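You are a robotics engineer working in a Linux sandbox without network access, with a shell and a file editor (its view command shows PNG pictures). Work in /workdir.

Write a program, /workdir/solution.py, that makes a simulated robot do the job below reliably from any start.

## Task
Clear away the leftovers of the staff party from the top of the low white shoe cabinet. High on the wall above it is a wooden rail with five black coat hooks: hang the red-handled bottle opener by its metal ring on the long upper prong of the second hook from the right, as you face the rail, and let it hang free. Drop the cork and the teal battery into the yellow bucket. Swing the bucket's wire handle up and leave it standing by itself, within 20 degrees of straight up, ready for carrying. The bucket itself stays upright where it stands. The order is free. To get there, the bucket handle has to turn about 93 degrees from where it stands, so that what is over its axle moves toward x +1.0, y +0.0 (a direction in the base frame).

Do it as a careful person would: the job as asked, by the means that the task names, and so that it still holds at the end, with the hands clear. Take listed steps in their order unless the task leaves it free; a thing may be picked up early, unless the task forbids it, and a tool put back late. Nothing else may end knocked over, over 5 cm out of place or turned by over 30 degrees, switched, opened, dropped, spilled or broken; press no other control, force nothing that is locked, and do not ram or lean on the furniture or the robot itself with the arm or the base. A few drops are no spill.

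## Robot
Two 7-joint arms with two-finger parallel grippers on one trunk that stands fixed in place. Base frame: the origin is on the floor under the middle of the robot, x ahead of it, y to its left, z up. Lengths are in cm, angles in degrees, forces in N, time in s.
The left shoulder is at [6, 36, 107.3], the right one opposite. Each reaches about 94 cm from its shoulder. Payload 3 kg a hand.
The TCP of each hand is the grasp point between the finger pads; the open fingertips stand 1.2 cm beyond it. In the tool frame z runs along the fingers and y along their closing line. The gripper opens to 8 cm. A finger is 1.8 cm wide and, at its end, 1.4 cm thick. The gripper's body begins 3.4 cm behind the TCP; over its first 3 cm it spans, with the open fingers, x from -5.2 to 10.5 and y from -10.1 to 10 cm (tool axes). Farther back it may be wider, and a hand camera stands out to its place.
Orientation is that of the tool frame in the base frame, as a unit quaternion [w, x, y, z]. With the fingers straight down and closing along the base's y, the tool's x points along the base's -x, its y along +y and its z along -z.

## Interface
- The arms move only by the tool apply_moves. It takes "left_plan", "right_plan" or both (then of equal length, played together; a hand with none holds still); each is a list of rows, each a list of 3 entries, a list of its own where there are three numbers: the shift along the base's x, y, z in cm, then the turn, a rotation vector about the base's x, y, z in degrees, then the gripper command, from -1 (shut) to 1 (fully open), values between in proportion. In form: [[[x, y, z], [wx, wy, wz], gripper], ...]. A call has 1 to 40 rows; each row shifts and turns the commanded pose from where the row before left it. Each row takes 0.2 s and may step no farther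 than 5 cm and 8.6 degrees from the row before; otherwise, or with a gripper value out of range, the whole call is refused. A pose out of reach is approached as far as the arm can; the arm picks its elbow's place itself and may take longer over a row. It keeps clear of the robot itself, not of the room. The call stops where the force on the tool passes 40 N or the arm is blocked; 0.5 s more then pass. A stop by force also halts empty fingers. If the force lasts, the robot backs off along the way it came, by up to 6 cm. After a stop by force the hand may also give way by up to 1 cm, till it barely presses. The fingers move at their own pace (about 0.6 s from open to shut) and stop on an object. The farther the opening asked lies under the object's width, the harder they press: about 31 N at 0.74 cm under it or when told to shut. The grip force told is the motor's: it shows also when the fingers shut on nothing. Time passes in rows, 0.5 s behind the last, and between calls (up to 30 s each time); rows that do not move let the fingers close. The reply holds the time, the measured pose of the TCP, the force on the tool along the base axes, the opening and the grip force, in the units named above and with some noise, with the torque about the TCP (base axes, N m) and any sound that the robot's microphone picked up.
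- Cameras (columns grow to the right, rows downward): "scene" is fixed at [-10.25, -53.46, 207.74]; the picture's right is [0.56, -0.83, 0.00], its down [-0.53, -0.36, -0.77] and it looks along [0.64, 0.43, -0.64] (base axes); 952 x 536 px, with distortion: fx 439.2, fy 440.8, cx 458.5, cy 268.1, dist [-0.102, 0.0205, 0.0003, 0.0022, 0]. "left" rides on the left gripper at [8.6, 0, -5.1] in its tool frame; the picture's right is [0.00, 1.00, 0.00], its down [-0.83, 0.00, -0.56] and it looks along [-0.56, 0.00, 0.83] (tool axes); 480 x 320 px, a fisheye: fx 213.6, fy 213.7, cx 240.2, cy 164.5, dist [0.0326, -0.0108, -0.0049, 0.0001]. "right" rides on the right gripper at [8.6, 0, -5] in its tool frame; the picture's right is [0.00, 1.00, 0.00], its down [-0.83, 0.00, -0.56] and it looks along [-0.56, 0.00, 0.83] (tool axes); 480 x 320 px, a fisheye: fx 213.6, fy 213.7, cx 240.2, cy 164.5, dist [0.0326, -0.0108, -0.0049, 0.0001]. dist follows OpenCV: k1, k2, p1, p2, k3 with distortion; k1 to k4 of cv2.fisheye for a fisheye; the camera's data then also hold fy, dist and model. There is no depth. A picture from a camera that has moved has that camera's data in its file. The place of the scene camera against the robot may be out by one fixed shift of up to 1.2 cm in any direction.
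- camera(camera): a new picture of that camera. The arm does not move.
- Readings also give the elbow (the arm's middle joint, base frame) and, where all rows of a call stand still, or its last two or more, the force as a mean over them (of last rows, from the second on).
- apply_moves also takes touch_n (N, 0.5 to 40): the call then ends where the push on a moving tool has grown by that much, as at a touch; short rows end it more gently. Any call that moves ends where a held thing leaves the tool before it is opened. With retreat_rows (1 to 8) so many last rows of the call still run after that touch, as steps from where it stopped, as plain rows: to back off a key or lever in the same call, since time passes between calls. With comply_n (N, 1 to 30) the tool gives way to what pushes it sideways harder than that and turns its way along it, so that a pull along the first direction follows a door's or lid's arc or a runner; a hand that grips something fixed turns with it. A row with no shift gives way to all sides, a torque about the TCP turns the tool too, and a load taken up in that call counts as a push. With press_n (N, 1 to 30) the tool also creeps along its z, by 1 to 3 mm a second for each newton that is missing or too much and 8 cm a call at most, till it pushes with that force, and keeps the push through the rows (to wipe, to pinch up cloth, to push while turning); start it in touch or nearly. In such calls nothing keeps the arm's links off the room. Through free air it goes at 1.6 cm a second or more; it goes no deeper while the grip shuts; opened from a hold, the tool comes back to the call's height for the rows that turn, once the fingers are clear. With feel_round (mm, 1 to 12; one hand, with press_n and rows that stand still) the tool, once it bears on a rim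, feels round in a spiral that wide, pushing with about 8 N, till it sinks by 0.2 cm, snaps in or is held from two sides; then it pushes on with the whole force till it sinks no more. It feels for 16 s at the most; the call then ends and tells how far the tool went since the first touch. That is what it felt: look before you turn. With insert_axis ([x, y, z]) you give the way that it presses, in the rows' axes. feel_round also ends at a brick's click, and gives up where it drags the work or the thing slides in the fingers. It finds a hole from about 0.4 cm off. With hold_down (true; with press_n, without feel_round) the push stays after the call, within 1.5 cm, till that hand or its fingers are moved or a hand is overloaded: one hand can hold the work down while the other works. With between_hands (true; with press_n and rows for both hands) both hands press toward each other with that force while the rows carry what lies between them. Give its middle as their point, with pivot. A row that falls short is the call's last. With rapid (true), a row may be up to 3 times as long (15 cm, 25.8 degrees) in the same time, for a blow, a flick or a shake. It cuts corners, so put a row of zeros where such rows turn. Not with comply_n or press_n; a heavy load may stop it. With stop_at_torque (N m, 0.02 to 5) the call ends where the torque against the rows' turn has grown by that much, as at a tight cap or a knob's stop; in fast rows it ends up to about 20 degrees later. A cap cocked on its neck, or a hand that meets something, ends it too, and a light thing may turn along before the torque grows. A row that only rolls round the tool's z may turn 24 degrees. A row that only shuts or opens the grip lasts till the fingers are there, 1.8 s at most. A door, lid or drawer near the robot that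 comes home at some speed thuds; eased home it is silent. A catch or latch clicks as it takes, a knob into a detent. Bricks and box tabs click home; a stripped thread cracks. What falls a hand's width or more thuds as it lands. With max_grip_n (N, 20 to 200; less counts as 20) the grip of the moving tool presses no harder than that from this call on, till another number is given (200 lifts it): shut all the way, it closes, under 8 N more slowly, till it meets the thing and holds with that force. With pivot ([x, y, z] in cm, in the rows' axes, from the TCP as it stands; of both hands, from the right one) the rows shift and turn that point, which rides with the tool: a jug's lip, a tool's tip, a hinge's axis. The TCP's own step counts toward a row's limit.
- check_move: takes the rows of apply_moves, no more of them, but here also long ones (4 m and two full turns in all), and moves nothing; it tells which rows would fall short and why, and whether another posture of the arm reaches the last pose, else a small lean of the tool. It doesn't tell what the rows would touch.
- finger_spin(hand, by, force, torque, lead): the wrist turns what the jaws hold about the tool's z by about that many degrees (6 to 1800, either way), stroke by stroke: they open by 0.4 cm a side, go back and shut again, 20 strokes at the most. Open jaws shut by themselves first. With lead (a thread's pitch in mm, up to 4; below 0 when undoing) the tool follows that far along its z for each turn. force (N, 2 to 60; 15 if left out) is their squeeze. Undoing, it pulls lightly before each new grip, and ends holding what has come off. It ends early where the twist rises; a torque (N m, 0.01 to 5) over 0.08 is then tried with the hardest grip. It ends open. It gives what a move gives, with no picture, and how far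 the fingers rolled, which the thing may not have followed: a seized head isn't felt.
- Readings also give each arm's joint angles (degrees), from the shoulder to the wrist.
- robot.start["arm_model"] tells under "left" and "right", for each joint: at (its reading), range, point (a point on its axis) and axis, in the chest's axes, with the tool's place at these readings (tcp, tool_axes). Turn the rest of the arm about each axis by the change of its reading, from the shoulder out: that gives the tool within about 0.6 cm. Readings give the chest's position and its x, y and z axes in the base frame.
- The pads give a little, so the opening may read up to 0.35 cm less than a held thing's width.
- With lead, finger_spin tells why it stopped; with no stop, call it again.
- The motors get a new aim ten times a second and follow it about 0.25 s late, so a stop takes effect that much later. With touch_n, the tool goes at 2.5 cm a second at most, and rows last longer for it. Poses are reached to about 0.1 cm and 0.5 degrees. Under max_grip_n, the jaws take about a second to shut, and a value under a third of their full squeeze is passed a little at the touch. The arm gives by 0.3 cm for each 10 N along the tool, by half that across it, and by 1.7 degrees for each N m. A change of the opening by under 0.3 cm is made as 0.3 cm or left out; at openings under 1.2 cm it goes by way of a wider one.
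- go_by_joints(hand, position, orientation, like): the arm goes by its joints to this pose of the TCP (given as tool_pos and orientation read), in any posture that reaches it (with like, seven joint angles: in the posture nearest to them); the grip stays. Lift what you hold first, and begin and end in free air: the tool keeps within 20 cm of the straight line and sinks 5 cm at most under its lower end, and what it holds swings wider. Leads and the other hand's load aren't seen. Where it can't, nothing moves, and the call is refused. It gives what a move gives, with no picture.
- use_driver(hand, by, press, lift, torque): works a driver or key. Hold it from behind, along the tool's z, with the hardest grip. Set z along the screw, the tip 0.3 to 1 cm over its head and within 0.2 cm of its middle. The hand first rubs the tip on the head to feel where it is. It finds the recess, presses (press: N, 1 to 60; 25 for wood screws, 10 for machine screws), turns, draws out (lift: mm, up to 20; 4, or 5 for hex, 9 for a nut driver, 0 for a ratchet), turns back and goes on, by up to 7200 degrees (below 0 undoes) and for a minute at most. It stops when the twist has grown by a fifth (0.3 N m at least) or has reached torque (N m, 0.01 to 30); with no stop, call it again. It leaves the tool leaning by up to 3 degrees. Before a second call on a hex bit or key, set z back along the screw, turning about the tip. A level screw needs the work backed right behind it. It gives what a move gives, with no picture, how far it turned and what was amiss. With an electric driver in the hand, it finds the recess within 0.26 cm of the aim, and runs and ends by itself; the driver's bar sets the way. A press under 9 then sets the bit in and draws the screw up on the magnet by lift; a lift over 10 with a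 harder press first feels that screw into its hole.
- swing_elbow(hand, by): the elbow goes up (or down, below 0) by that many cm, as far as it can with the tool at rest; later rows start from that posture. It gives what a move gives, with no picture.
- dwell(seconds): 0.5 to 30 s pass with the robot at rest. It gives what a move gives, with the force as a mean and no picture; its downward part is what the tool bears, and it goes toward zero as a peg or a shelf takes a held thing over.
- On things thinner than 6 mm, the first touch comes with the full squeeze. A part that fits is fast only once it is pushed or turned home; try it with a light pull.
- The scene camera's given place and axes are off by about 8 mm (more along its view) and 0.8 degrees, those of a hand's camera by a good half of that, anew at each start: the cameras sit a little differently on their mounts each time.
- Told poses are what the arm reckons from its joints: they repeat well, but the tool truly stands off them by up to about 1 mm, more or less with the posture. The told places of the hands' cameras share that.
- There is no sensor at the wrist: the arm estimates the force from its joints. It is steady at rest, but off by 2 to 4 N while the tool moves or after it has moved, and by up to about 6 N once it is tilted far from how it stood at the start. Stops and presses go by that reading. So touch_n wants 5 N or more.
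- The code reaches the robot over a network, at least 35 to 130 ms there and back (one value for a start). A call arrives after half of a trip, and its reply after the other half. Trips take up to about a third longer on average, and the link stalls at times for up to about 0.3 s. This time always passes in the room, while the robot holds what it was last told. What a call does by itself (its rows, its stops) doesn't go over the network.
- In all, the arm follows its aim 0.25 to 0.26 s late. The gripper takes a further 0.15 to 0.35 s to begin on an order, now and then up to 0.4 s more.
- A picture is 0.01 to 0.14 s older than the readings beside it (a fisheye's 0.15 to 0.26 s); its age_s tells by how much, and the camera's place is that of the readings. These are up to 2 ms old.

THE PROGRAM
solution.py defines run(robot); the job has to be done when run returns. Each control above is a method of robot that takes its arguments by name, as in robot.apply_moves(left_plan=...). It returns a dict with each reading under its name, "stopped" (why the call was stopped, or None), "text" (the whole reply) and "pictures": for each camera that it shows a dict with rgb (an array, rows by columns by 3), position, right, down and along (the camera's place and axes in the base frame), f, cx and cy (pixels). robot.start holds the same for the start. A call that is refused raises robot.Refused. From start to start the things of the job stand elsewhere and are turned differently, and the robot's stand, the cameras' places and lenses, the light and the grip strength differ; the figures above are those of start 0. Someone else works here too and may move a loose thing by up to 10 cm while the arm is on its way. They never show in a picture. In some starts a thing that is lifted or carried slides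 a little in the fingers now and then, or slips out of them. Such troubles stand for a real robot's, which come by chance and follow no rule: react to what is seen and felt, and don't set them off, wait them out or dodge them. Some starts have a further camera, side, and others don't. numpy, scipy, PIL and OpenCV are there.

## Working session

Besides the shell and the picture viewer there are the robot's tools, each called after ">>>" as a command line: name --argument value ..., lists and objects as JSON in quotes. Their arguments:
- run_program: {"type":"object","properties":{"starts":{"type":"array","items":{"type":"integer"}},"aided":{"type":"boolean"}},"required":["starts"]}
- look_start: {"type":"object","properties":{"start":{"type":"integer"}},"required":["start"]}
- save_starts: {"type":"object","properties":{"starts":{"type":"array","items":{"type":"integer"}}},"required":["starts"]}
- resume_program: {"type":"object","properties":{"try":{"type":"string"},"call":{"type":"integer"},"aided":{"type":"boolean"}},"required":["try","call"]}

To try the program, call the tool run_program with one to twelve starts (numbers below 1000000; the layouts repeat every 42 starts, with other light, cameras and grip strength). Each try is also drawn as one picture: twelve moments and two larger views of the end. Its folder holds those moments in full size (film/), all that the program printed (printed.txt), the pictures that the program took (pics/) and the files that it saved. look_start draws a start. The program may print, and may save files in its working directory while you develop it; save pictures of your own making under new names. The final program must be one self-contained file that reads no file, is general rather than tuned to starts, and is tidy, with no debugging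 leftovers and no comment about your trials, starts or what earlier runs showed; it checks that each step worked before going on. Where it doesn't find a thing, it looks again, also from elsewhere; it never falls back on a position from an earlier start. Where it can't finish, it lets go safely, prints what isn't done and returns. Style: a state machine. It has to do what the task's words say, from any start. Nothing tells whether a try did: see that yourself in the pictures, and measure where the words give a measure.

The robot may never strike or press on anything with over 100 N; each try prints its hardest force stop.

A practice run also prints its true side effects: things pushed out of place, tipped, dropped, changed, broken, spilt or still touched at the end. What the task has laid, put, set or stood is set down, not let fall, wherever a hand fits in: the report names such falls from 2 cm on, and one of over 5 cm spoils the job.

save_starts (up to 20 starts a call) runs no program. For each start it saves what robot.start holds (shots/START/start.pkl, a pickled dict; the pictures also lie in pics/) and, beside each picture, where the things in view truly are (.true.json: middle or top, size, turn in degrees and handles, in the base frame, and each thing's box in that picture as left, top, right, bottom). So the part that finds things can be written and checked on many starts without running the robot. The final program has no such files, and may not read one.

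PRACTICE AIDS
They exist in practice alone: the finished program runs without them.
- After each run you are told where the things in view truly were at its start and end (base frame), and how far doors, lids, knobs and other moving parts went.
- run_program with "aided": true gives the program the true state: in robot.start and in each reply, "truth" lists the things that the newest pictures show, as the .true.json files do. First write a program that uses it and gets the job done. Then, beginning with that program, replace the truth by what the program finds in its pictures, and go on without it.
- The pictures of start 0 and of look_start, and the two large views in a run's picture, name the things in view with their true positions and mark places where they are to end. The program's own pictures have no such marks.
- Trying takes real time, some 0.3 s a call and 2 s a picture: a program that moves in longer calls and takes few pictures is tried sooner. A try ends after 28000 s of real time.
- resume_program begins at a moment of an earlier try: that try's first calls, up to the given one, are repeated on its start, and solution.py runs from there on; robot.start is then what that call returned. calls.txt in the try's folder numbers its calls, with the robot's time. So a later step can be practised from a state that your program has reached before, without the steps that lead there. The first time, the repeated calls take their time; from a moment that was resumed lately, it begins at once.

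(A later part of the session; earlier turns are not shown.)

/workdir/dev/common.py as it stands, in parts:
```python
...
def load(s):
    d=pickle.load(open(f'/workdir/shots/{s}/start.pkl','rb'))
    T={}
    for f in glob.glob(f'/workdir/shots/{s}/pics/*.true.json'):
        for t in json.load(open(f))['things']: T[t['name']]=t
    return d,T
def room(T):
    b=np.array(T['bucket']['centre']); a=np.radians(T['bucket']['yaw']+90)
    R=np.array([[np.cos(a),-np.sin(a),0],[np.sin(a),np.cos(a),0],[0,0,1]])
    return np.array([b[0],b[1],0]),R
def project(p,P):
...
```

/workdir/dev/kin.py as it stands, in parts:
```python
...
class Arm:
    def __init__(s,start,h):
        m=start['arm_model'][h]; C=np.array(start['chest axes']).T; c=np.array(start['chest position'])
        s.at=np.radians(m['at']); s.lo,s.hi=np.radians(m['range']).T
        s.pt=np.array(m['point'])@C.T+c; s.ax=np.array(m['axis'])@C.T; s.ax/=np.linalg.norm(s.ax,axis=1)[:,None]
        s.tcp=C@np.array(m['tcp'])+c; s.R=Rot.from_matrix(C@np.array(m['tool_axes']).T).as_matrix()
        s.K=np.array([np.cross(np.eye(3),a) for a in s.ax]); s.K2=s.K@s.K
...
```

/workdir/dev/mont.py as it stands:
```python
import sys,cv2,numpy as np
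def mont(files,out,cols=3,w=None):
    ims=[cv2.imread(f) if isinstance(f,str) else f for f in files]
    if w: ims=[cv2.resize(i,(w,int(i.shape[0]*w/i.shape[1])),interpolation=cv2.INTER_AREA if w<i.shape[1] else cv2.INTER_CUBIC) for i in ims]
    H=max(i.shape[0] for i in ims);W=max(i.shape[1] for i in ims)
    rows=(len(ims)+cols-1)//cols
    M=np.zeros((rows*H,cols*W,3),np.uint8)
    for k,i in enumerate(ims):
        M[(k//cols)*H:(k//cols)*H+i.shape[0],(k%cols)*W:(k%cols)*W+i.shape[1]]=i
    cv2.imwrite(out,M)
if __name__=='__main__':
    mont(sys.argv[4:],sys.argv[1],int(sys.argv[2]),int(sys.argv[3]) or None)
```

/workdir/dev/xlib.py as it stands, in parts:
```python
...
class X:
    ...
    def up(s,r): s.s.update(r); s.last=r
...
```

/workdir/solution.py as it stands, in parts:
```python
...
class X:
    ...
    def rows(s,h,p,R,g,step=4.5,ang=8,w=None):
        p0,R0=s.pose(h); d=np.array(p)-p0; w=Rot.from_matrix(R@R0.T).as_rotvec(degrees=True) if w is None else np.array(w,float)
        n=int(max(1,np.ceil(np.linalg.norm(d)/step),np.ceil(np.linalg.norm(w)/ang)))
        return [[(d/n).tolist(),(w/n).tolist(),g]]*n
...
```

```bash
cd /workdir; mkdir -p src; cat > src/a_head.py <<'E'
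"""Clears the shoe cabinet: cork and battery into the bucket, opener on its hook, handle up.

Lengths are in cm. The room frame has its origin on the floor under the middle of the
cabinet's back edge, u (x) pointing into the wall, v (y) to the left and z up.
"""
import itertools

import cv2
import numpy as np
from scipy.optimize import least_squares, minimize
from scipy.spatial.transform import Rotation

HANDS = ("right", "left")
UP = np.array([0.0, 0.0, 1.0])

# Sizes of the furniture and of the things.
TOP = 50.0                      # height of the cabinet's top
CABINET = (30.0, 75.0)          # depth and width of that top
WALL_GAP = 1.0                  # between the top's back edge and the wall
RIM_HEIGHT, RIM_RADIUS, FOOT_RADIUS = 26.5, 13.8, 10.6
BAIL_HEIGHT, BAIL_RADIUS, BAIL_REST = 24.5, 14.6, 93.0
CYLINDERS = {"battery": (1.3, 4.8), "cork": (1.2, 3.5)}     # radius, length


# ---------------------------------------------------------------- geometry

def unit(v):
    v = np.asarray(v, float)
    return v / np.linalg.norm(v, axis=-1, keepdims=True)


def turn(axis, degrees):
    """Rotation matrix (or a stack of them) about an axis."""
    return Rotation.from_rotvec(np.radians(degrees)[..., None] * unit(axis)).as_matrix()


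def heading(degrees):
    a = np.radians(degrees)
    return np.stack([np.cos(a), np.sin(a), np.zeros_like(a)], -1)


def frame(z, x):
    """Axes (as columns) with this z, and with x as near to the given one as it can be."""
    z = unit(z)
    x = unit(x - z * np.sum(x * z, -1, keepdims=True))
    return np.stack([x, np.cross(z, x), np.broadcast_to(z, x.shape)], -1)


def grid(*axes):
    return np.array(list(itertools.product(*axes)), float)


def circle(radius, z=0.0, count=24):
    return radius * heading(np.linspace(0, 360, count, endpoint=False)) + z * UP


def box_distance(points, low, high):
    d = np.maximum(np.asarray(low) - points, points - np.asarray(high))
    return np.linalg.norm(np.maximum(d, 0), axis=-1) + np.minimum(d.max(-1), 0)


def segment_distance(points, a, b):
    t = np.clip((points - a) @ (b - a) / ((b - a) @ (b - a)), 0, 1)
    return np.linalg.norm(points - a - t[..., None] * (b - a), axis=-1)


E
cat > src/b_arm.py <<'E'
# ---------------------------------------------------------------- arm model

# Balls that cover an arm: link, place from the shoulder with all joints at zero, radius.
LINK_BALLS = np.array([
    (1, 0, 7, 0, 6.5), (1, 0, -7, 0, 6.5), (1, 0, 0, 12, 6.5), (1, 0, 0, 18, 6.0),
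    (2, 0, 0, 23, 6.0), (2, 4, 4, 28, 5.8), (2, 8.2, 5.8, 31.6, 5.6),
    (3, 8.2, -5.8, 31.6, 5.6), (3, 8.2, 0, 31.6, 5.6), (3, 4, -4, 36, 5.8), (3, 0, 0, 41, 6.0),
    (4, 0, 0, 46, 5.8), (4, 0, 3.5, 51, 5.0), (4, 0, 7.5, 56, 3.6), (4, 0, 8.5, 60, 3.6),
    (4, 0, 8.5, 64, 3.8), (4, 0, 8, 70, 5.0), (4, 0, 3.5, 70, 5.0),
    (5, 0, 0, 70, 5.0), (5, -4.5, 0, 70, 5.0), (5, -8.8, 0, 65.5, 5.0), (5, -8.8, 0, 71, 5.0),
    (6, -8.8, 0, 77, 4.8), (6, -8.8, 6.3, 78.3, 2.8), (6, -8.8, -6.3, 78.3, 2.8)])


def hand_balls(opening):
    """Balls (x, y, z, radius) that cover the gripper, in tool axes; the fingers come first."""
    half = opening / 2
    fingers = [(x, side * (half + y), z, 0.3) for side in (-1, 1) for x in (-0.6, 0.6)
               for y, z in ((0.3, 0.9), (1.1, 0.9), (0.3, -0.4), (1.2, -0.4), (2.3, -2.4))]
    body = [(x, y, z, 1.0) for x, z in ((-1.1, -4.4), (1.1, -4.4), (-1.6, -7.5), (1.6, -7.5),
                                        (-1.8, -10.8), (1.8, -10.8))
            for y in np.linspace(-9.2, 9.2, 9)]
    block = [(-4.4, y, z, 0.9) for y in (-1.2, 1.2) for z in (-5.2, -8.0)]
    camera = [(9.3, 0, -6.4, 2.1), (6.5, 0, -8.0, 1.0), (4.0, 0, -9.0, 1.2)]
    return np.array(fingers + body + block + camera)


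FINGER_BALLS = 20


class Arm:
    """Kinematics of one arm; every method takes a stack of postures (radians)."""

    def __init__(self, start, hand):
        model = start["arm_model"][hand]
        chest, origin = np.array(start["chest axes"]).T, np.array(start["chest position"])
        self.low, self.high = np.radians(model["range"]).T + [[0.02], [-0.02]]
        self.home = np.radians(model["at"])
        self.points = np.array(model["point"]) @ chest.T + origin
        self.axes = unit(np.array(model["axis"]) @ chest.T)
        self.tcp = chest @ model["tcp"] + origin
        self.tool = Rotation.from_matrix(chest @ np.array(model["tool_axes"]).T).as_matrix()
        self.shoulder = self.points[0]
        self.skew = np.array([np.cross(np.eye(3), axis) for axis in self.axes])
        straight = self.chain(np.zeros((1, 7)))
        self.ball_link = LINK_BALLS[:, 0].astype(int)
        self.ball_place = np.array([(self.shoulder + chest @ ball[1:4] - straight[i][1][0])
                                    @ straight[i][0][0]
                                    for i, ball in zip(self.ball_link, LINK_BALLS)])
        low = np.maximum(self.low, np.radians([-120, -60, -75, 35, -150, -30, -205]))
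        high = np.minimum(self.high, np.radians([120, 95, 75, 155, 150, 130, 115]))
        self.seeds = np.random.default_rng(0).uniform(low, high, (30000, 7))
        self.seed_keys = self.key(*self.pose(self.seeds))

    def chain(self, q):
        """Rotation and shift of each link against the posture of the model."""
        angle = (q - self.home)[:, :, None, None]
        rot, shift, links = np.eye(3)[None], np.zeros((1, 3)), []
        for i, (point, k) in enumerate(zip(self.points, self.skew)):
            joint = rot @ point + shift
            rot = rot @ (np.eye(3) + np.sin(angle[:, i]) * k + (1 - np.cos(angle[:, i])) * (k @ k))
            shift = joint - rot @ point
            links.append((rot, shift))
        return links

    def pose(self, q):
        rot, shift = self.chain(np.atleast_2d(q))[-1]
        return rot @ self.tcp + shift, rot @ self.tool

    def balls(self, q):
        links = self.chain(np.atleast_2d(q))
        return np.stack([links[i][0] @ place + links[i][1]
                         for i, place in zip(self.ball_link, self.ball_place)], 1)

    @staticmethod
    def key(p, rot):
        return np.hstack([p - 20 * rot[:, :, 2], 18 * rot[:, :, 2], 10 * rot[:, :, 0]])

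    def may_reach(self, p, rot):
        """Quick test: can the wrist be near enough to the shoulder?"""
        to_hand = p - 20.7 * rot[:, :, 2] - self.shoulder
        along = np.sum(to_hand * rot[:, :, 2], 1)
        across = np.sqrt(np.maximum(np.sum(to_hand ** 2, 1) - along ** 2, 0))
        return np.hypot(along, across - 8.8) < 71.9

    def solve(self, p, rot, q, steps=40):
        """Postures for the poses, by damped least squares from q, and which are reached."""
        q = np.array(np.broadcast_to(q, (len(p), 7)))
        busy = np.arange(len(p))
        for _ in range(steps):
            links = self.chain(q[busy])
            tcp, tool = links[-1][0] @ self.tcp + links[-1][1], links[-1][0] @ self.tool
            twist = Rotation.from_matrix(rot[busy] @ tool.transpose(0, 2, 1)).as_rotvec()
            error = np.hstack([p[busy] - tcp, 20 * twist])
            size = np.linalg.norm(error, axis=1)
            axes = np.stack([r @ a for (r, _), a in zip(links, self.axes)], 1)
            joints = np.stack([r @ c + s for (r, s), c in zip(links, self.points)], 1)
            jac = np.concatenate([np.cross(axes, tcp[:, None] - joints), 20 * axes], 2)
            normal = jac.transpose(0, 2, 1) @ jac + (0.3 + 2 * size)[:, None, None] * np.eye(6)
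            step = (jac @ np.linalg.solve(normal, error[..., None]))[..., 0]
            step /= np.maximum(1, np.abs(step).max(1) / 0.4)[:, None]
            step, busy = step[size > 0.03], busy[size > 0.03]
            if not len(busy):
                break
            q[busy] = np.clip(q[busy] + step, self.low, self.high)
            q[busy, 3] = np.maximum(q[busy, 3], np.radians(32.5))
        return q, ~np.isin(np.arange(len(p)), busy)

    def postures(self, p, rot, near, count=5):
        """Several postures for each pose: the poses' indices and the postures."""
        keys = self.key(p, rot)
        gap = np.sum(self.seed_keys ** 2, 1) - 2 * keys @ self.seed_keys.T
        seeds = self.seeds[np.argpartition(gap, count, axis=1)[:, :count]]
        seeds = np.concatenate([seeds, np.broadcast_to(near, (len(p), 1, 7))], 1)
        index = np.repeat(np.arange(len(p)), count + 1)
        q, reached = self.solve(p[index], rot[index], seeds.reshape(-1, 7))
        return index[reached], q[reached]

    def awkwardness(self, q):
        """Cost of a posture: joints near their ends, arm stretched, elbow or wrist twisted."""
        slack = np.degrees(np.minimum(q - self.low, self.high - q))
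        d = np.degrees(q)
        return (np.sum(np.maximum(0, 1 - slack / 15) ** 2, 1) * 1.5
                + np.maximum(0, 1 - (d[:, 3] - 32) / 25) ** 2
                + 0.6 * (d[:, 2] / 90) ** 2 + 0.3 * (d[:, 4] / 90) ** 2
                + (np.maximum(0, -d[:, 1] - 30) / 30) ** 2)


E
cat > dev/s6.py <<'E'
import sys; sys.path.insert(0,'dev')
from common import *
from mont import mont
exec(open('src/a_head.py').read()+open('src/b_arm.py').read())
def boxl(im,p,lo,hi,c,o=np.zeros(3),R=np.eye(3)):
    C=grid(*zip(lo,hi))
    for i in range(8):
        for j in range(i):
            if bin(i^j).count('1')==1:
                P=np.linspace(C[i],C[j],20)@R.T+o; ok=(P-p['position'])@p['along']>0.45*np.linalg.norm(P-p['position'],axis=1)
                if ok.sum()>1: cv2.polylines(im,[project(p,P[ok]).astype(np.int32)],False,c,1)
ims=[]
for s in (1,2,8,24,16,38):
    d,T=load(s); p=d['pictures']['scene']; im=p['rgb'][...,::-1].copy()
    for h in HANDS:
        a=Arm(d,h); B=a.balls(a.home)[0]; P,R=a.pose(a.home); hb=hand_balls(8)
        for b,r in zip(np.vstack([B,hb[:,:3]@R[0].T+P[0]]),np.r_[LINK_BALLS[:,4],hb[:,3]]):
            uv=project(p,b); rr=np.linalg.norm(project(p,b+r*p['right'])-uv); cv2.circle(im,tuple(uv.astype(int).tolist()),int(rr),(0,200,0),1)
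    boxl(im,p,[-20,-48,70],[18,48,74],(0,0,255)); boxl(im,p,[-22,-9,74],[0,9,165],(255,0,0))
    o,R=room(T); boxl(im,p,[-26,53,128],[6,62,168],(0,255,255),o,R); boxl(im,p,[-140,-79,0],[15,62,200],(255,0,255),o,R)
    ims.append(im)
mont(ims,'/tmp/m.png',2)
E
python3 dev/s6.py
```

```text
(no output)
```

View /tmp/m.png

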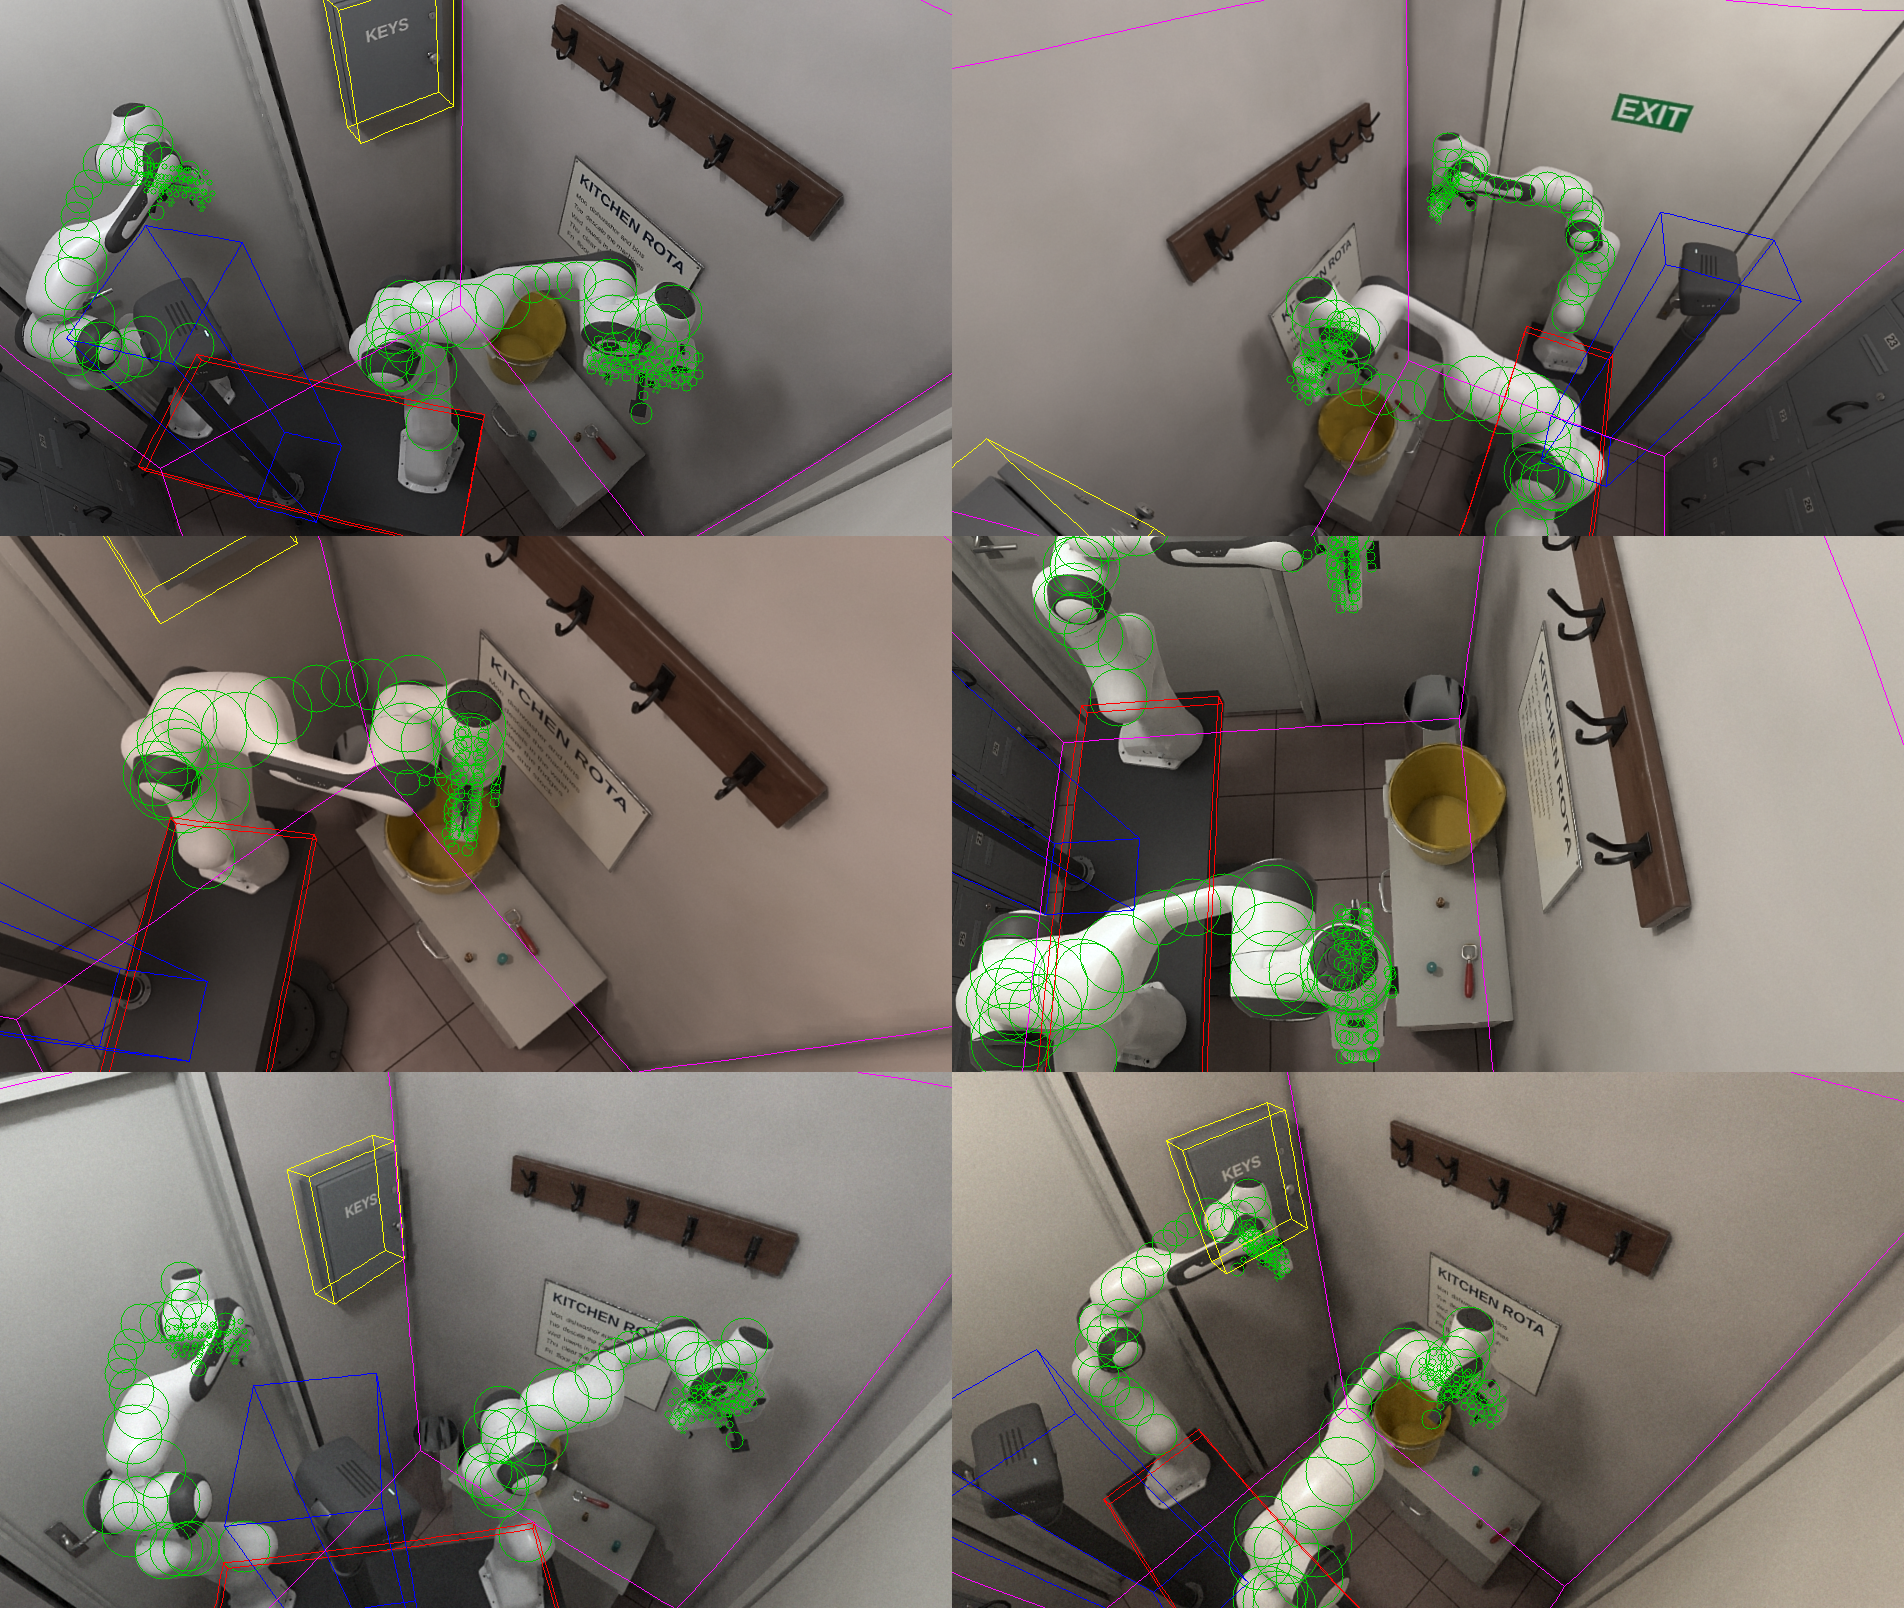

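```bash
cd /workdir; python3 - <<'E'
s=open('src/b_arm.py').read()
s=s.replace('''# Balls that cover an arm: link, place from the shoulder with all joints at zero, radius.''','''# Balls that cover the right arm: link, place from the shoulder with all joints at zero,
# radius. The left arm is its mirror image.''')
s=s.replace('''        self.ball_place = np.array([(self.shoulder + chest @ ball[1:4] - straight[i][1][0])
                                    @ straight[i][0][0]
                                    for i, ball in zip(self.ball_link, LINK_BALLS)])
''','''        places = (LINK_BALLS[:, 1:4] * [1, 1 if hand == "right" else -1, 1]) @ chest.T
        self.ball_place = [(self.shoulder + place - straight[i][1][0]) @ straight[i][0][0]
                           for i, place in zip(self.ball_link, places)]
''')
open('src/b_arm.py','w').write(s)
E
cat > src/c_room.py <<'E'
# ---------------------------------------------------------------- room model

class Room:
    """The cabinet's place, as measured, and what the arms have to keep clear of."""

    # Boxes in the room frame: cabinet, its drawer handle, rail with hooks, key cabinet.
    BOXES = (((-30, -37.5, 0), (0, 37.5, TOP)), ((-35, -10, 30), (-30, 10, 47)),
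             ((-8, -37, 158), (1, 37, 171)), ((-41, 67, 127), (-7, 80, 169)))
    FREE = ((-150, -61, 0), (WALL_GAP, 74, 220))
    # Boxes in the base frame: the robot's platform and mast.
    OWN = (((-21, -49, 0), (19, 49, 75)), ((-32, -10, 75), (-5, 10, 172)))

    def __init__(self, x, y, yaw):
        self.origin, self.yaw, self.axes = np.array([x, y, 0.0]), yaw, turn(UP, yaw)
        self.ahead, self.left = self.axes[:, 0], self.axes[:, 1]
        self.bucket = None              # middle of the bucket's foot
        self.bail_way = -self.ahead     # where the handle points when it lies level
        self.bail_angle = BAIL_REST     # from straight up, toward bail_way
        self.things = {}                # name -> Thing that lies on the cabinet

    def local(self, points):
        return (points - self.origin) @ self.axes

    def place(self, local):
        return np.asarray(local, float) @ self.axes.T + self.origin

    def on_top(self, points, margin=0.0):
        u, v, _ = np.moveaxis(self.local(points), -1, 0)
        return (u < margin) & (u > -CABINET[0] - margin) & (np.abs(v) < CABINET[1] / 2 + margin)

    def bail_point(self, angle, radius=BAIL_RADIUS):
        a = np.radians(angle)[..., None]
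        return self.bucket + BAIL_HEIGHT * UP + radius * (np.sin(a) * self.bail_way + np.cos(a) * UP)

    def distance(self, points, skip=()):
        """Distance from each point to the nearest obstacle; skip names what to leave out."""
        local = self.local(points)
        d = np.minimum(local - self.FREE[0], self.FREE[1] - local).min(-1)
        for box in self.BOXES:
            d = np.minimum(d, box_distance(local, *box))
        for box in self.OWN:
            d = np.minimum(d, box_distance(points, *box))
        for name, thing in self.things.items():
            if name not in skip:
                a, b, radius = thing.capsule()
                d = np.minimum(d, segment_distance(points, a, b) - radius)
        if self.bucket is None:
            return d
        off = points - self.bucket
        r = np.hypot(off[..., 0], off[..., 1])
        foot, rim = np.array([FOOT_RADIUS, 0]), np.array([RIM_RADIUS - 0.4, RIM_HEIGHT - 0.4])
        d = np.minimum(d, segment_distance(np.stack([r, off[..., 2]], -1), foot, rim) - 0.45)
        if "hollow" not in skip:
            d = np.where(r < FOOT_RADIUS + (rim - foot)[0] * off[..., 2] / rim[1],
                         np.minimum(d, off[..., 2] - RIM_HEIGHT), d)
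        if "bail" not in skip:
            off = off - BAIL_HEIGHT * UP
            out = unit(self.bail_point(self.bail_angle) - self.bail_point(0, 0))
            axle = np.cross(UP, self.bail_way)
            a, b, c = off @ out, off @ axle, off @ np.cross(out, axle)
            flat = np.where(a > 0, np.hypot(a, b) - BAIL_RADIUS, np.hypot(a, np.abs(b) - BAIL_RADIUS))
            d = np.minimum(d, np.hypot(flat, c) - np.where(np.abs(b) < 7, 1.2, 0.6))
        return d


class Thing:
    """A loose thing: the middle of its body and its axes (x along its length)."""

    def __init__(self, name, centre, axes):
        self.name, self.centre, self.axes = name, np.asarray(centre, float), axes
        self.along = axes[:, 0]

    def capsule(self):
        radius, length = CYLINDERS.get(self.name, (1.7, 15.5))
        half = (length / 2 - 0.6 * radius) * self.along
        return self.centre - half, self.centre + half, radius


E
cat > dev/feas.py <<'E'
import sys,time; sys.path.insert(0,'dev')
from common import *
exec(''.join(open(f'src/{n}.py').read() for n in('a_head','b_arm','c_room')))
np.set_printoptions(precision=1,suppress=True,linewidth=200)
def truth_room(T):
    o,R=room(T); c=o+R@[14,-15.5,0]; r=Room(c[0],c[1],T['bucket']['yaw']+90); r.bucket=o+[0,0,50]
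    for n in('cork','battery'):
        if n in T: r.things[n]=Thing(n,T[n]['centre'],frame(np.array([1.,0,0]),UP))
    t=T['bottle opener']; r.things['opener']=Thing('opener',t['centre'],turn(UP,t['yaw']))
    return r
def search(arm,r,p,rot,opening,skip):
    ok=arm.may_reach(p,rot); p,rot=p[ok],rot[ok]; idx=np.flatnonzero(ok)
    if not len(p): return None
    hb=hand_balls(opening); pts=p[:,None]+hb[:,:3]@rot.transpose(0,2,1)
    dd=r.distance(pts,skip)-hb[:,3]; c=np.minimum(dd[:,:20].min(1)+0.3,dd[:,20:].min(1))
    ok=c>0.35; p,rot,c,idx=p[ok],rot[ok],c[ok],idx[ok]
    if not len(p): return None
    o=np.argsort(-c)[:600]; p,rot,c,idx=p[o],rot[o],c[o],idx[o]
    i,q=arm.postures(p,rot,arm.home,3)
    if not len(i): return None
    ca=(r.distance(arm.balls(q))-LINK_BALLS[:,4]).min(1); tot=np.minimum(c[i],ca); k=np.argmax(tot)
    return idx[i[k]],tot[k],q[k]
if __name__=='__main__':
  for s in range(42):
    d,T=load(s); r=truth_room(T); arms={h:Arm(d,h) for h in HANDS}; out=''
    for n,t in r.things.items():
        res=[]
        for h,a in arms.items():
            if n=='opener':
                G=grid(np.arange(-5.5,2,1.5),range(-45,46,5),range(-20,21,5),(0,180))
                rot=t.axes@turn([1,0,0],G[:,2])@turn([0,1,0],G[:,1])@turn(UP,G[:,3])@np.diag([1,-1,-1.])
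                p=t.centre+G[:,:1]*t.along; p=np.vstack([p+UP*z for z in(0.3,0.6,0.9)]); rot=np.vstack([rot]*3); G=np.vstack([G]*3); w=3.6
            else:
                G=grid(range(0,360,10),range(-50,51,5),(-20,-10,0,10,20),(0.6,1.2))
                rot=turn(UP,G[:,0])@turn([1,0,0],G[:,2])@turn([0,1,0],G[:,1])@np.diag([1,-1,-1.])
                p=t.centre+UP*(CYLINDERS[n][1]/2-G[:,3:4]); w=4
            b=search(a,r,p,rot,w,(n,))
            if b: res.append((b[1],h,G[b[0]],np.degrees(b[2]).round()))
        res.sort(key=lambda v:-v[0])
        if not res or res[0][0]<0.9 or res[0][3][3]<40: out+=f'\n   {n} '+(f'{res[0][0]:.1f} {res[0][1]} {res[0][2]} {res[0][3]}' if res else 'NONE')
    if out: print(s,out,flush=True)
E
time python3 dev/feas.py
```

```text
1 
   opener 0.7 right [ -5.5 -10.   -5.  180. ] [-117.   88.   36.   87.  -64.   31.  -95.]
4 
   battery 0.0 left [ 40.  -50.  -20.    1.2] [ 30.  98.  -4.  43. -86.  38. -27.]
   opener NONE
5 
   opener NONE
7 
   opener 0.4 right [ -5.5 -35.   10.    0. ] [ 27.  95. -31.  62. -16.  21. -62.]
12 
   opener NONE
16 
   opener NONE
20 
   opener NONE
24 
   opener 0.7 right [ -5.5   0.  -10.    0. ] [ 17.  97. -20.  46.  32.  31.  90.]
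25 
   opener NONE
29 
   battery NONE
30 
   cork NONE
32 
   battery 0.8 right [ 20.  -50.  -20.    0.6] [  15.   97.    7.   41. -135.   17.  -69.]
36 
   battery NONE
37 
   opener NONE
40 
   cork NONE
real	2m35.906s
user	2m15.822s
sys	0m21.447s
```

```bash
cd /workdir; python3 - <<'E'
s=open('src/b_arm.py').read()
old=s[s.index('    def may_reach'):s.index('    def solve')]
new='''    def shortfall(self, p, rot):
        """Quick estimate of how far the wrist would be beyond its reach (below 0: within)."""
        to_hand = p - 20.7 * rot[:, :, 2] - self.shoulder
        ahead = unit(to_hand * [1, 1, 0])
        # The upper arm cannot point far below the level, which shortens the reach downward.
        from_elbow = to_hand - (30.0 * ahead - 12.8 * UP)
        low = from_elbow[:, 2] < -0.45 * np.sum(from_elbow * ahead, 1)
        to_hand = np.where(low[:, None], from_elbow, to_hand)
        along = np.sum(to_hand * rot[:, :, 2], 1)
        across = np.sqrt(np.maximum(np.sum(to_hand ** 2, 1) - along ** 2, 0))
        return np.hypot(along, across - 8.8) - np.where(low, 39.25, 71.85)

'''
s=s.replace(old,new).replace('[[0.02], [-0.02]]','[[0.008], [-0.008]]')
open('src/b_arm.py','w').write(s)
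E
cat > src/d_body.py <<'E'
# ---------------------------------------------------------------- moving

class Trouble(Exception):
    """A step did not go as planned; the state machine decides what comes next."""


class Body:
    """Plans and makes the arms' moves, and keeps the newest readings."""

    def __init__(self, robot):
        self.robot, self.readings = robot, dict(robot.start)
        self.arms = {hand: Arm(robot.start, hand) for hand in HANDS}
        self.opening = {hand: self.width(hand) for hand in HANDS}      # as last ordered
        self.load = {hand: np.zeros((0, 4)) for hand in HANDS}         # balls, in tool axes
        self.room = None
        self.random = np.random.default_rng(1)

    def width(self, hand):
        return self.readings[hand + "_width"]

    def force(self, hand):
        return np.array(self.readings[hand + "_ft_force"])

    def joints(self, hand):
        return np.radians(self.readings[hand + "_joint angles"])

    def pose(self, hand):
        w, x, y, z = self.readings[hand + "_orientation"]
        return np.array(self.readings[hand + "_tool_pos"]), Rotation.from_quat([x, y, z, w]).as_matrix()

    # -- planning

    def hand_clearance(self, hand, p, rot, opening=None, skip=()):
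        """Clearance of the gripper and its load; fingers and load may pass a little nearer."""
        opening = self.width(hand) if opening is None else opening
        balls = np.vstack([self.load[hand], hand_balls(opening)])
        gap = self.room.distance(p[:, None] + balls[:, :3] @ rot.transpose(0, 2, 1), skip) - balls[:, 3]
        gap[:, :len(self.load[hand]) + FINGER_BALLS] += 0.35
        return gap.min(1)

    def arm_clearance(self, hand, q):
        """Clearance of the links from the room, and of links and gripper from the robot."""
        arm, other = self.arms[hand], self.arms[HANDS[hand == HANDS[0]]]
        own, radii = arm.bulk(q)
        theirs, their_radii = other.bulk(self.joints(HANDS[hand == HANDS[0]]))
        links = len(LINK_BALLS)
        gap = (self.room.distance(own[:, :links]) - radii[:links]).min(1)
        square = (np.sum(own ** 2, 2)[..., None] + np.sum(theirs[0] ** 2, 1) - 2 * own @ theirs[0].T)
        apart = np.sqrt(np.maximum(square, 0)) - radii[:, None] - their_radii
        column = segment_distance(own[:, WRIST_BALL:], arm.shoulder + 8 * UP, arm.shoulder - 33 * UP)
        folded = np.minimum(162 - np.degrees(q[:, 3]), 145 - np.degrees(q[:, 5]))
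        return np.min([gap, apart.min((1, 2)) - 2, (column - radii[WRIST_BALL:]).min(1) - 13, folded], 0)

    def clearance(self, hand, q, opening=None, skip=()):
        return np.minimum(self.hand_clearance(hand, *self.arms[hand].pose(q), opening, skip),
                          self.arm_clearance(hand, q))

    def rate(self, hand, p, rot, cost, opening=None, skip=(), need=0.6, want=2.5, keep=60):
        """Postures for the most promising of the poses: their indices, postures and costs."""
        arm = self.arms[hand]

        def tightness(gap):
            return 3 * np.maximum(0, (want - gap) / (want - need)) ** 2

        short = arm.shortfall(p, rot)
        cost = cost + np.maximum(0, 1 + short / 2.5) ** 2
        index = np.flatnonzero(short < 0)
        index = index[np.argsort(cost[index])[:2500]]
        if len(index):
            gap = self.hand_clearance(hand, p[index], rot[index], opening, skip)
            index, gap = index[gap > need], gap[gap > need]
            order = np.argsort(cost[index] + tightness(gap))
            order = np.r_[order[:keep], self.random.permutation(order[keep:])[:keep]]
            index, gap = index[order], gap[order]
        if not len(index):
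            return index, np.zeros((0, 7)), np.zeros(0)
        now = self.joints(hand)
        which, q = arm.postures(p[index], rot[index], now)
        if len(which):
            gap = np.minimum(gap[which], self.arm_clearance(hand, q) - 0.3)
            which, q, gap = which[gap > need], q[gap > need], gap[gap > need]
        if not len(which):
            return which, q, np.zeros(0)
        total = (cost[index[which]] + tightness(gap) + arm.awkwardness(q)
                 + 0.12 * np.linalg.norm(q - now, axis=1))
        order = np.argsort(total)
        return index[which[order]], q[order], total[order]

    def search(self, hand, make, low, high, check=None, count=5000, **rules):
        """The best pose of a family: make(values) gives positions, axes and costs.

        Draws values between low and high, then again round the best ones. check(p, rot, q)
        may turn a pose down. Returns (cost, values, p, rot, q), or None.
        """
        low, high = np.array(low, float), np.array(high, float)
        values = self.random.uniform(low, high, (count, len(low)))
        found = []
        for spread in (0.12, 0.05, 0.0):
            p, rot, cost = make(values)
            index, q, total = self.rate(hand, p, rot, cost, **rules)
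            found += [(t, values[i], p[i], rot[i], posture) for i, posture, t in zip(index, q, total)]
            if not found:
                values = self.random.uniform(low, high, (4 * count, len(low)))
                continue
            found.sort(key=lambda entry: entry[0])
            best = np.array([entry[1] for entry in found[:25]])
            values = best[self.random.integers(len(best), size=700)]
            values = np.clip(values + spread * (high - low) * self.random.normal(size=values.shape),
                             low, high)
        for entry in found[:10] + found[10:130:6]:
            if check is None or check(*entry[2:]):
                return entry
        return None

    def trace(self, hand, q, poses, opening=None, skip=(), need=0.4):
        """The posture after following the poses from q, or None if that is not clear."""
        arm, path = self.arms[hand], [q]
        for p, rot in poses:
            q, reached = arm.solve(p[None], rot[None], path[-1])
            if not reached[0] or np.abs(q[0] - path[-1]).max() > 0.6:
                return None
            path.append(q[0])
        return path[-1] if self.clearance(hand, np.array(path[1:]), opening, skip).min() > need else None

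    def route(self, hand, goal, skip=()):
        """Postures to pass on a clear way to the goal; a load stays over the cabinet if it can."""
        arm, start = self.arms[hand], self.joints(hand)
        ends = np.minimum(self.clearance(hand, np.array([start, goal]), skip=skip), 4.0) - 0.3

        def cost(stops):
            q = np.vstack([np.linspace(a, b, 2 + int(np.abs(b - a).max() / 0.045))
                           for a, b in zip(stops, stops[1:])])
            p, rot = arm.pose(q)
            way = np.r_[0, np.cumsum(np.linalg.norm(np.diff(arm.key(p, rot), axis=0), axis=1))]
            need = np.minimum(4.0, np.minimum(ends[0] + 0.1 * way, ends[1] + 0.1 * (way[-1] - way)))
            lack = max(0.0, np.max(need - self.clearance(hand, q, skip=skip)))
            astray = np.mean(~self.room.on_top(p, -4)) if len(self.load[hand]) else 0.0
            return lack, way[-1] * (1 + 1.5 * astray), astray

        best = [start, goal]
        lack, length, astray = cost(best)
        for attempt in range(400):
            if lack == 0 and (astray == 0 or attempt >= 50):
                break
            if len(best) > 2 and attempt % 2:
                stops = np.array(best[1:-1]) + self.random.normal(0, 0.12, (len(best) - 2, 7))
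            else:
                stops = np.linspace(start, goal, 3 + attempt // 60 % 3)[1:-1]
                stops += self.random.uniform(0, 0.8) * (arm.home - stops) * [0, 1, 1, 1, 1, 1, 0]
                stops += self.random.normal(0, self.random.uniform(0.05, 0.4), stops.shape)
            stops = [start, *np.clip(stops, arm.low + 0.05, arm.high - 0.05), goal]
            rating = cost(stops)
            if rating[:2] < (lack, length):
                best, (lack, length, astray) = stops, rating
        if lack > 0.2:
            raise Trouble("no clear way for the %s arm" % hand)
        return best

    # -- acting

    def call(self, control, **arguments):
        """Makes a call; returns why it was stopped, or None."""
        try:
            self.readings.update(control(**arguments))
        except self.robot.Refused as refusal:
            raise Trouble("a move was refused: %s" % refusal)
        return self.readings["stopped"]

    def travel(self, hand, goal, skip=()):
        """Takes the arm to a posture through free air, in short legs."""
        stops = self.route(hand, goal, skip)
        for a, b in zip(stops, stops[1:]):
            legs = int(np.ceil(np.max(np.abs(b - a) / [0.6, 0.5, 0.6, 0.6, 0.9, 0.7, 1.3])))
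            for q in np.linspace(a, b, legs + 1)[1:]:
                p, rot = self.arms[hand].pose(q)
                stopped = self.call(self.robot.go_by_joints, hand=hand, position=p[0].tolist(),
                                    orientation=np.roll(Rotation.from_matrix(rot[0]).as_quat(), 1).tolist(),
                                    like=np.degrees(q).tolist())
                if stopped:
                    raise Trouble(stopped)

    def glide(self, hand, poses, step=2.5, **options):
        """Moves the tool along straight lines through the poses; returns why it was stopped."""
        rows, (p, rot) = [], self.pose(hand)
        for to_p, to_rot in poses:
            shift, twist = to_p - p, Rotation.from_matrix(to_rot @ rot.T).as_rotvec(degrees=True)
            count = 1 + int(max(np.linalg.norm(shift) / step, np.linalg.norm(twist) / min(8, 3 * step)))
            rows += [[(shift / count).tolist(), (twist / count).tolist(), self.opening[hand] / 4 - 1]] * count
            p, rot = to_p, to_rot
        for first in range(0, len(rows), 40):
            stopped = self.call(self.robot.apply_moves, **{hand + "_plan": rows[first:first + 40]}, **options)
            if stopped:
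                return stopped
        return None

    def shift(self, hand, by, step=2.5, **options):
        p, rot = self.pose(hand)
        return self.glide(hand, [(p + by, rot)], step, **options)

    def grip(self, hand, opening):
        """Sets the fingers, waits for them and returns the opening that is read."""
        self.opening[hand] = float(np.clip(opening, 0, 8))
        row = [[0, 0, 0], [0, 0, 0], self.opening[hand] / 4 - 1]
        self.call(self.robot.apply_moves, **{hand + "_plan": [row] * 3})
        return self.width(hand)


def line(p, rot, by, step=2.5):
    """Poses along a straight shift from p."""
    count = max(1, int(np.ceil(np.linalg.norm(by) / step)))
    return [(p + by * (i + 1) / count, rot) for i in range(count)]


E
python3 - <<'E'
s=open('/workdir/src/b_arm.py').read()
old=s[s.index('    def balls(self, q)'):s.index('    @staticmethod')]
new='''    def bulk(self, q):
        """Places and radii of the links' balls, followed by a few large ones for the gripper."""
        links = self.chain(np.atleast_2d(q))
        places = [links[i][0] @ place + links[i][1] for i, place in zip(self.ball_link, self.ball_place)]
        places += [links[-1][0] @ (self.tcp + self.tool @ ball[:3]) + links[-1][1] for ball in HAND_BULK]
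        return np.stack(places, 1), np.r_[LINK_BALLS[:, 4], HAND_BULK[:, 3]]

'''
s=s.replace(old,new).replace('''

def hand_balls''','''WRIST_BALL = 16
HAND_BULK = np.array([(0, -6, -7, 6), (0, 6, -7, 6), (0, 0, -2, 6), (8, 0, -6, 5), (6, 0, 3, 6)])
FINGER_BALLS = 20


def hand_balls''',1).replace('''FINGER_BALLS = 20


class Arm''','class Arm')
open('/workdir/src/b_arm.py','w').write(s)
E
cat > dev/aid.py <<'E'

np.set_printoptions(precision=2,suppress=True,linewidth=200)
def truth(b,reply=None):
    r=reply or b.robot.start
    t=r['truth']; t=t['things'] if isinstance(t,dict) and 'things' in t else t
    return {x['name']:x for x in t}
def truth_room(T):
    c=np.array(T['bucket']['centre'])*[1,1,0]; yaw=T['bucket']['yaw']+90; o=c+turn(UP,yaw)@[14,-15.5,0]
    r=Room(o[0],o[1],yaw); r.bucket=c+[0,0,50]
    for n in('cork','battery'):
        if n in T: r.things[n]=Thing(n,T[n]['centre'],frame(np.array([1.,0,0]),UP))
    t=T['bottle opener']; r.things['opener']=Thing('opener',t['centre'],turn(UP,t['yaw']))
    return r
def say(b,h,tag=''):
    p,R=b.pose(h); print(tag,'t',b.readings['clock'],'p',p,'loc',b.room.local(p),'z',R[:,2],'F',b.force(h),'w',b.width(h),'q',np.degrees(b.joints(h)).round(),b.readings['stopped'])
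def snap(b,c,names=()):
    r=b.robot.camera(camera=c); T=truth(b,r)
    for n in names:
        if n in T: print('   TRUTH',n,{k:v for k,v in T[n].items() if k in('centre','yaw','tilt','now','size','foot_top_z')})
    return T
DOWN=np.diag([-1.,1,-1])
def goto(b,h,p,R,skip=()):
    i,q,c=b.rate(h,np.array([p],float),np.array([R]),np.zeros(1),skip=skip); b.travel(h,q[0],skip)
E
cat src/{a_head,b_arm,c_room,d_body}.py dev/aid.py > solution.py; cat >> solution.py <<'E'
def run(robot):
    b=Body(robot); b.room=r=truth_room(truth(b)); h='right'
    b.grip(h,0); say(b,h)
    # wall touch
    R=frame([1,0,-0.001],-UP); goto(b,h,[78,-45,100],R); say(b,h)
    b.shift(h,np.array([9.,0,0]),0.4,touch_n=6); say(b,h,'wall'); b.shift(h,np.array([-6.,0,0]))
    goto(b,h,[58,-44,58],DOWN); b.shift(h,-9*UP,0.4,touch_n=6); say(b,h,'table'); b.shift(h,8*UP)
    # press on opener and drag
    o=r.things['opener']; c=o.centre-3*o.along; R=turn([0,1,0],-24)@DOWN
    goto(b,h,c+8*UP-R@[0.9,0,1.2]+0.3*r.ahead,R); b.shift(h,-9*UP,0.4,touch_n=7); say(b,h,'opener'); snap(b,h,['bottle opener'])
    for k in range(2): b.shift(h,-2*r.ahead,0.5); say(b,h,'drag'); snap(b,h,['bottle opener'])
    b.shift(h,8*UP); snap(b,h,['bottle opener'])
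    for n in('cork','battery'):
        t=r.things[n]; R=DOWN
        goto(b,h,t.centre+8*UP,R); b.shift(h,-7*UP,0.3,touch_n=6); say(b,h,n); snap(b,h,[n])
        for k in range(2): b.shift(h,-1.5*r.ahead,0.3); say(b,h,'drag'); snap(b,h,[n])
        b.shift(h,8*UP); snap(b,h,[n])
    # handle: push from below
    R=frame([1,0,0],-UP); g=r.bail_point(93.)
    b.grip(h,0)
    def make(v): return np.tile(g+[-6,0,-3],(len(v),1)), turn(UP,v[:,0])@turn([0,1,0],v[:,1])@turn([1,0,0],v[:,2])@R, (v[:,0]/20)**2+(v[:,1]/20)**2
    e=b.search(h,make,[-20,-5,-180],[20,30,180]); print(e[1],np.degrees(e[4])); b.travel(h,e[4]); R=e[3]; snap(b,h,['bucket handle'])
    b.glide(h,[(g+[-0.6,0,-3],R)],1); say(b,h); snap(b,h,['bucket handle','bucket'])
    for dz in(3,3):
        b.shift(h,dz*UP,0.7); say(b,h); snap(b,h,['bucket handle','bucket'])
    b.shift(h,np.array([-3.,0,-1]),1); snap(b,h,['bucket handle','bucket']); robot.dwell(seconds=5); snap(b,h,['bucket handle','bucket'])
E
```

```text
(no output)
```

>>> run_program --starts '[11]' --aided true

```text
start 11: the program crashed; ended at 2 s after 1 calls; force stops 0; side effects: none; picture: runs/006_start11/film.png
truly, at the start (base frame, cm): bottle opener middle [74.6, -41.9, 51.2], turned -70.0 degrees; fourth coat hooks hook top [79.5, -29.0, 166.8], turned -90.0 degrees; battery middle [64.6, -33.9, 52.4], turned -78.0 degrees; bucket middle [70.0, 0.0, 63.2], turned -90.0 degrees; cork middle [66.0, -42.3, 51.7], turned -5.0 degrees; bucket handle middle [56.7, 0.0, 73.8], turned to 93.0 degrees (shut 93.0, open -93.0); key cabinet door middle [60.1, 54.8, 148.0], turned to 0.0 degrees (shut 0.0, open 105.0)
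truly, at the end (base frame, cm): bottle opener middle [74.6, -41.9, 51.2], turned -70.0 degrees; fourth coat hooks hook top [79.5, -29.0, 166.8], turned -90.0 degrees; battery middle [64.6, -33.9, 52.4], turned -78.0 degrees; bucket middle [70.0, 0.0, 63.2], turned -90.0 degrees; cork middle [66.0, -42.3, 51.7], turned -5.0 degrees; bucket handle middle [56.7, 0.0, 73.8], turned to 93.0 degrees (shut 93.0, open -93.0); key cabinet door middle [60.1, 54.8, 148.0], turned to 0.0 degrees (shut 0.0, open 105.0)
truly, parts that move: bucket handle turns from 93 (shut) to -93 (open) degrees: 93 at the start, 93 to 93 on the way, 93 at the end; key cabinet door turns from 0 (shut) to 105 (open) degrees: 0 at the start, 0 to 0 on the way, 0 at the end
 t 2.2 p [ 57.3  -35.96 130.63] loc [-26.7  -20.46 130.63] z [ 0.  0. -1.] F [0.  0.1 0. ] w 0.0 q [ 0. -6.  0. 90.  0. 95.  0.] None
Traceback (most recent call last):
  File "solution.py", line 520, in run
    R=frame([1,0,-0.001],-UP); goto(b,h,[78,-45,100],R); say(b,h)
                               ~~~~^^^^^^^^^^^^^^^^^^^^
  File "solution.py", line 515, in goto
    i,q,c=b.rate(h,np.array([p],float),np.array([R]),np.zeros(1),skip=skip); b.travel(h,q[0],skip)
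                                                                                        ~^^^
IndexError: index 0 is out of bounds for axis 0 with size 0
```

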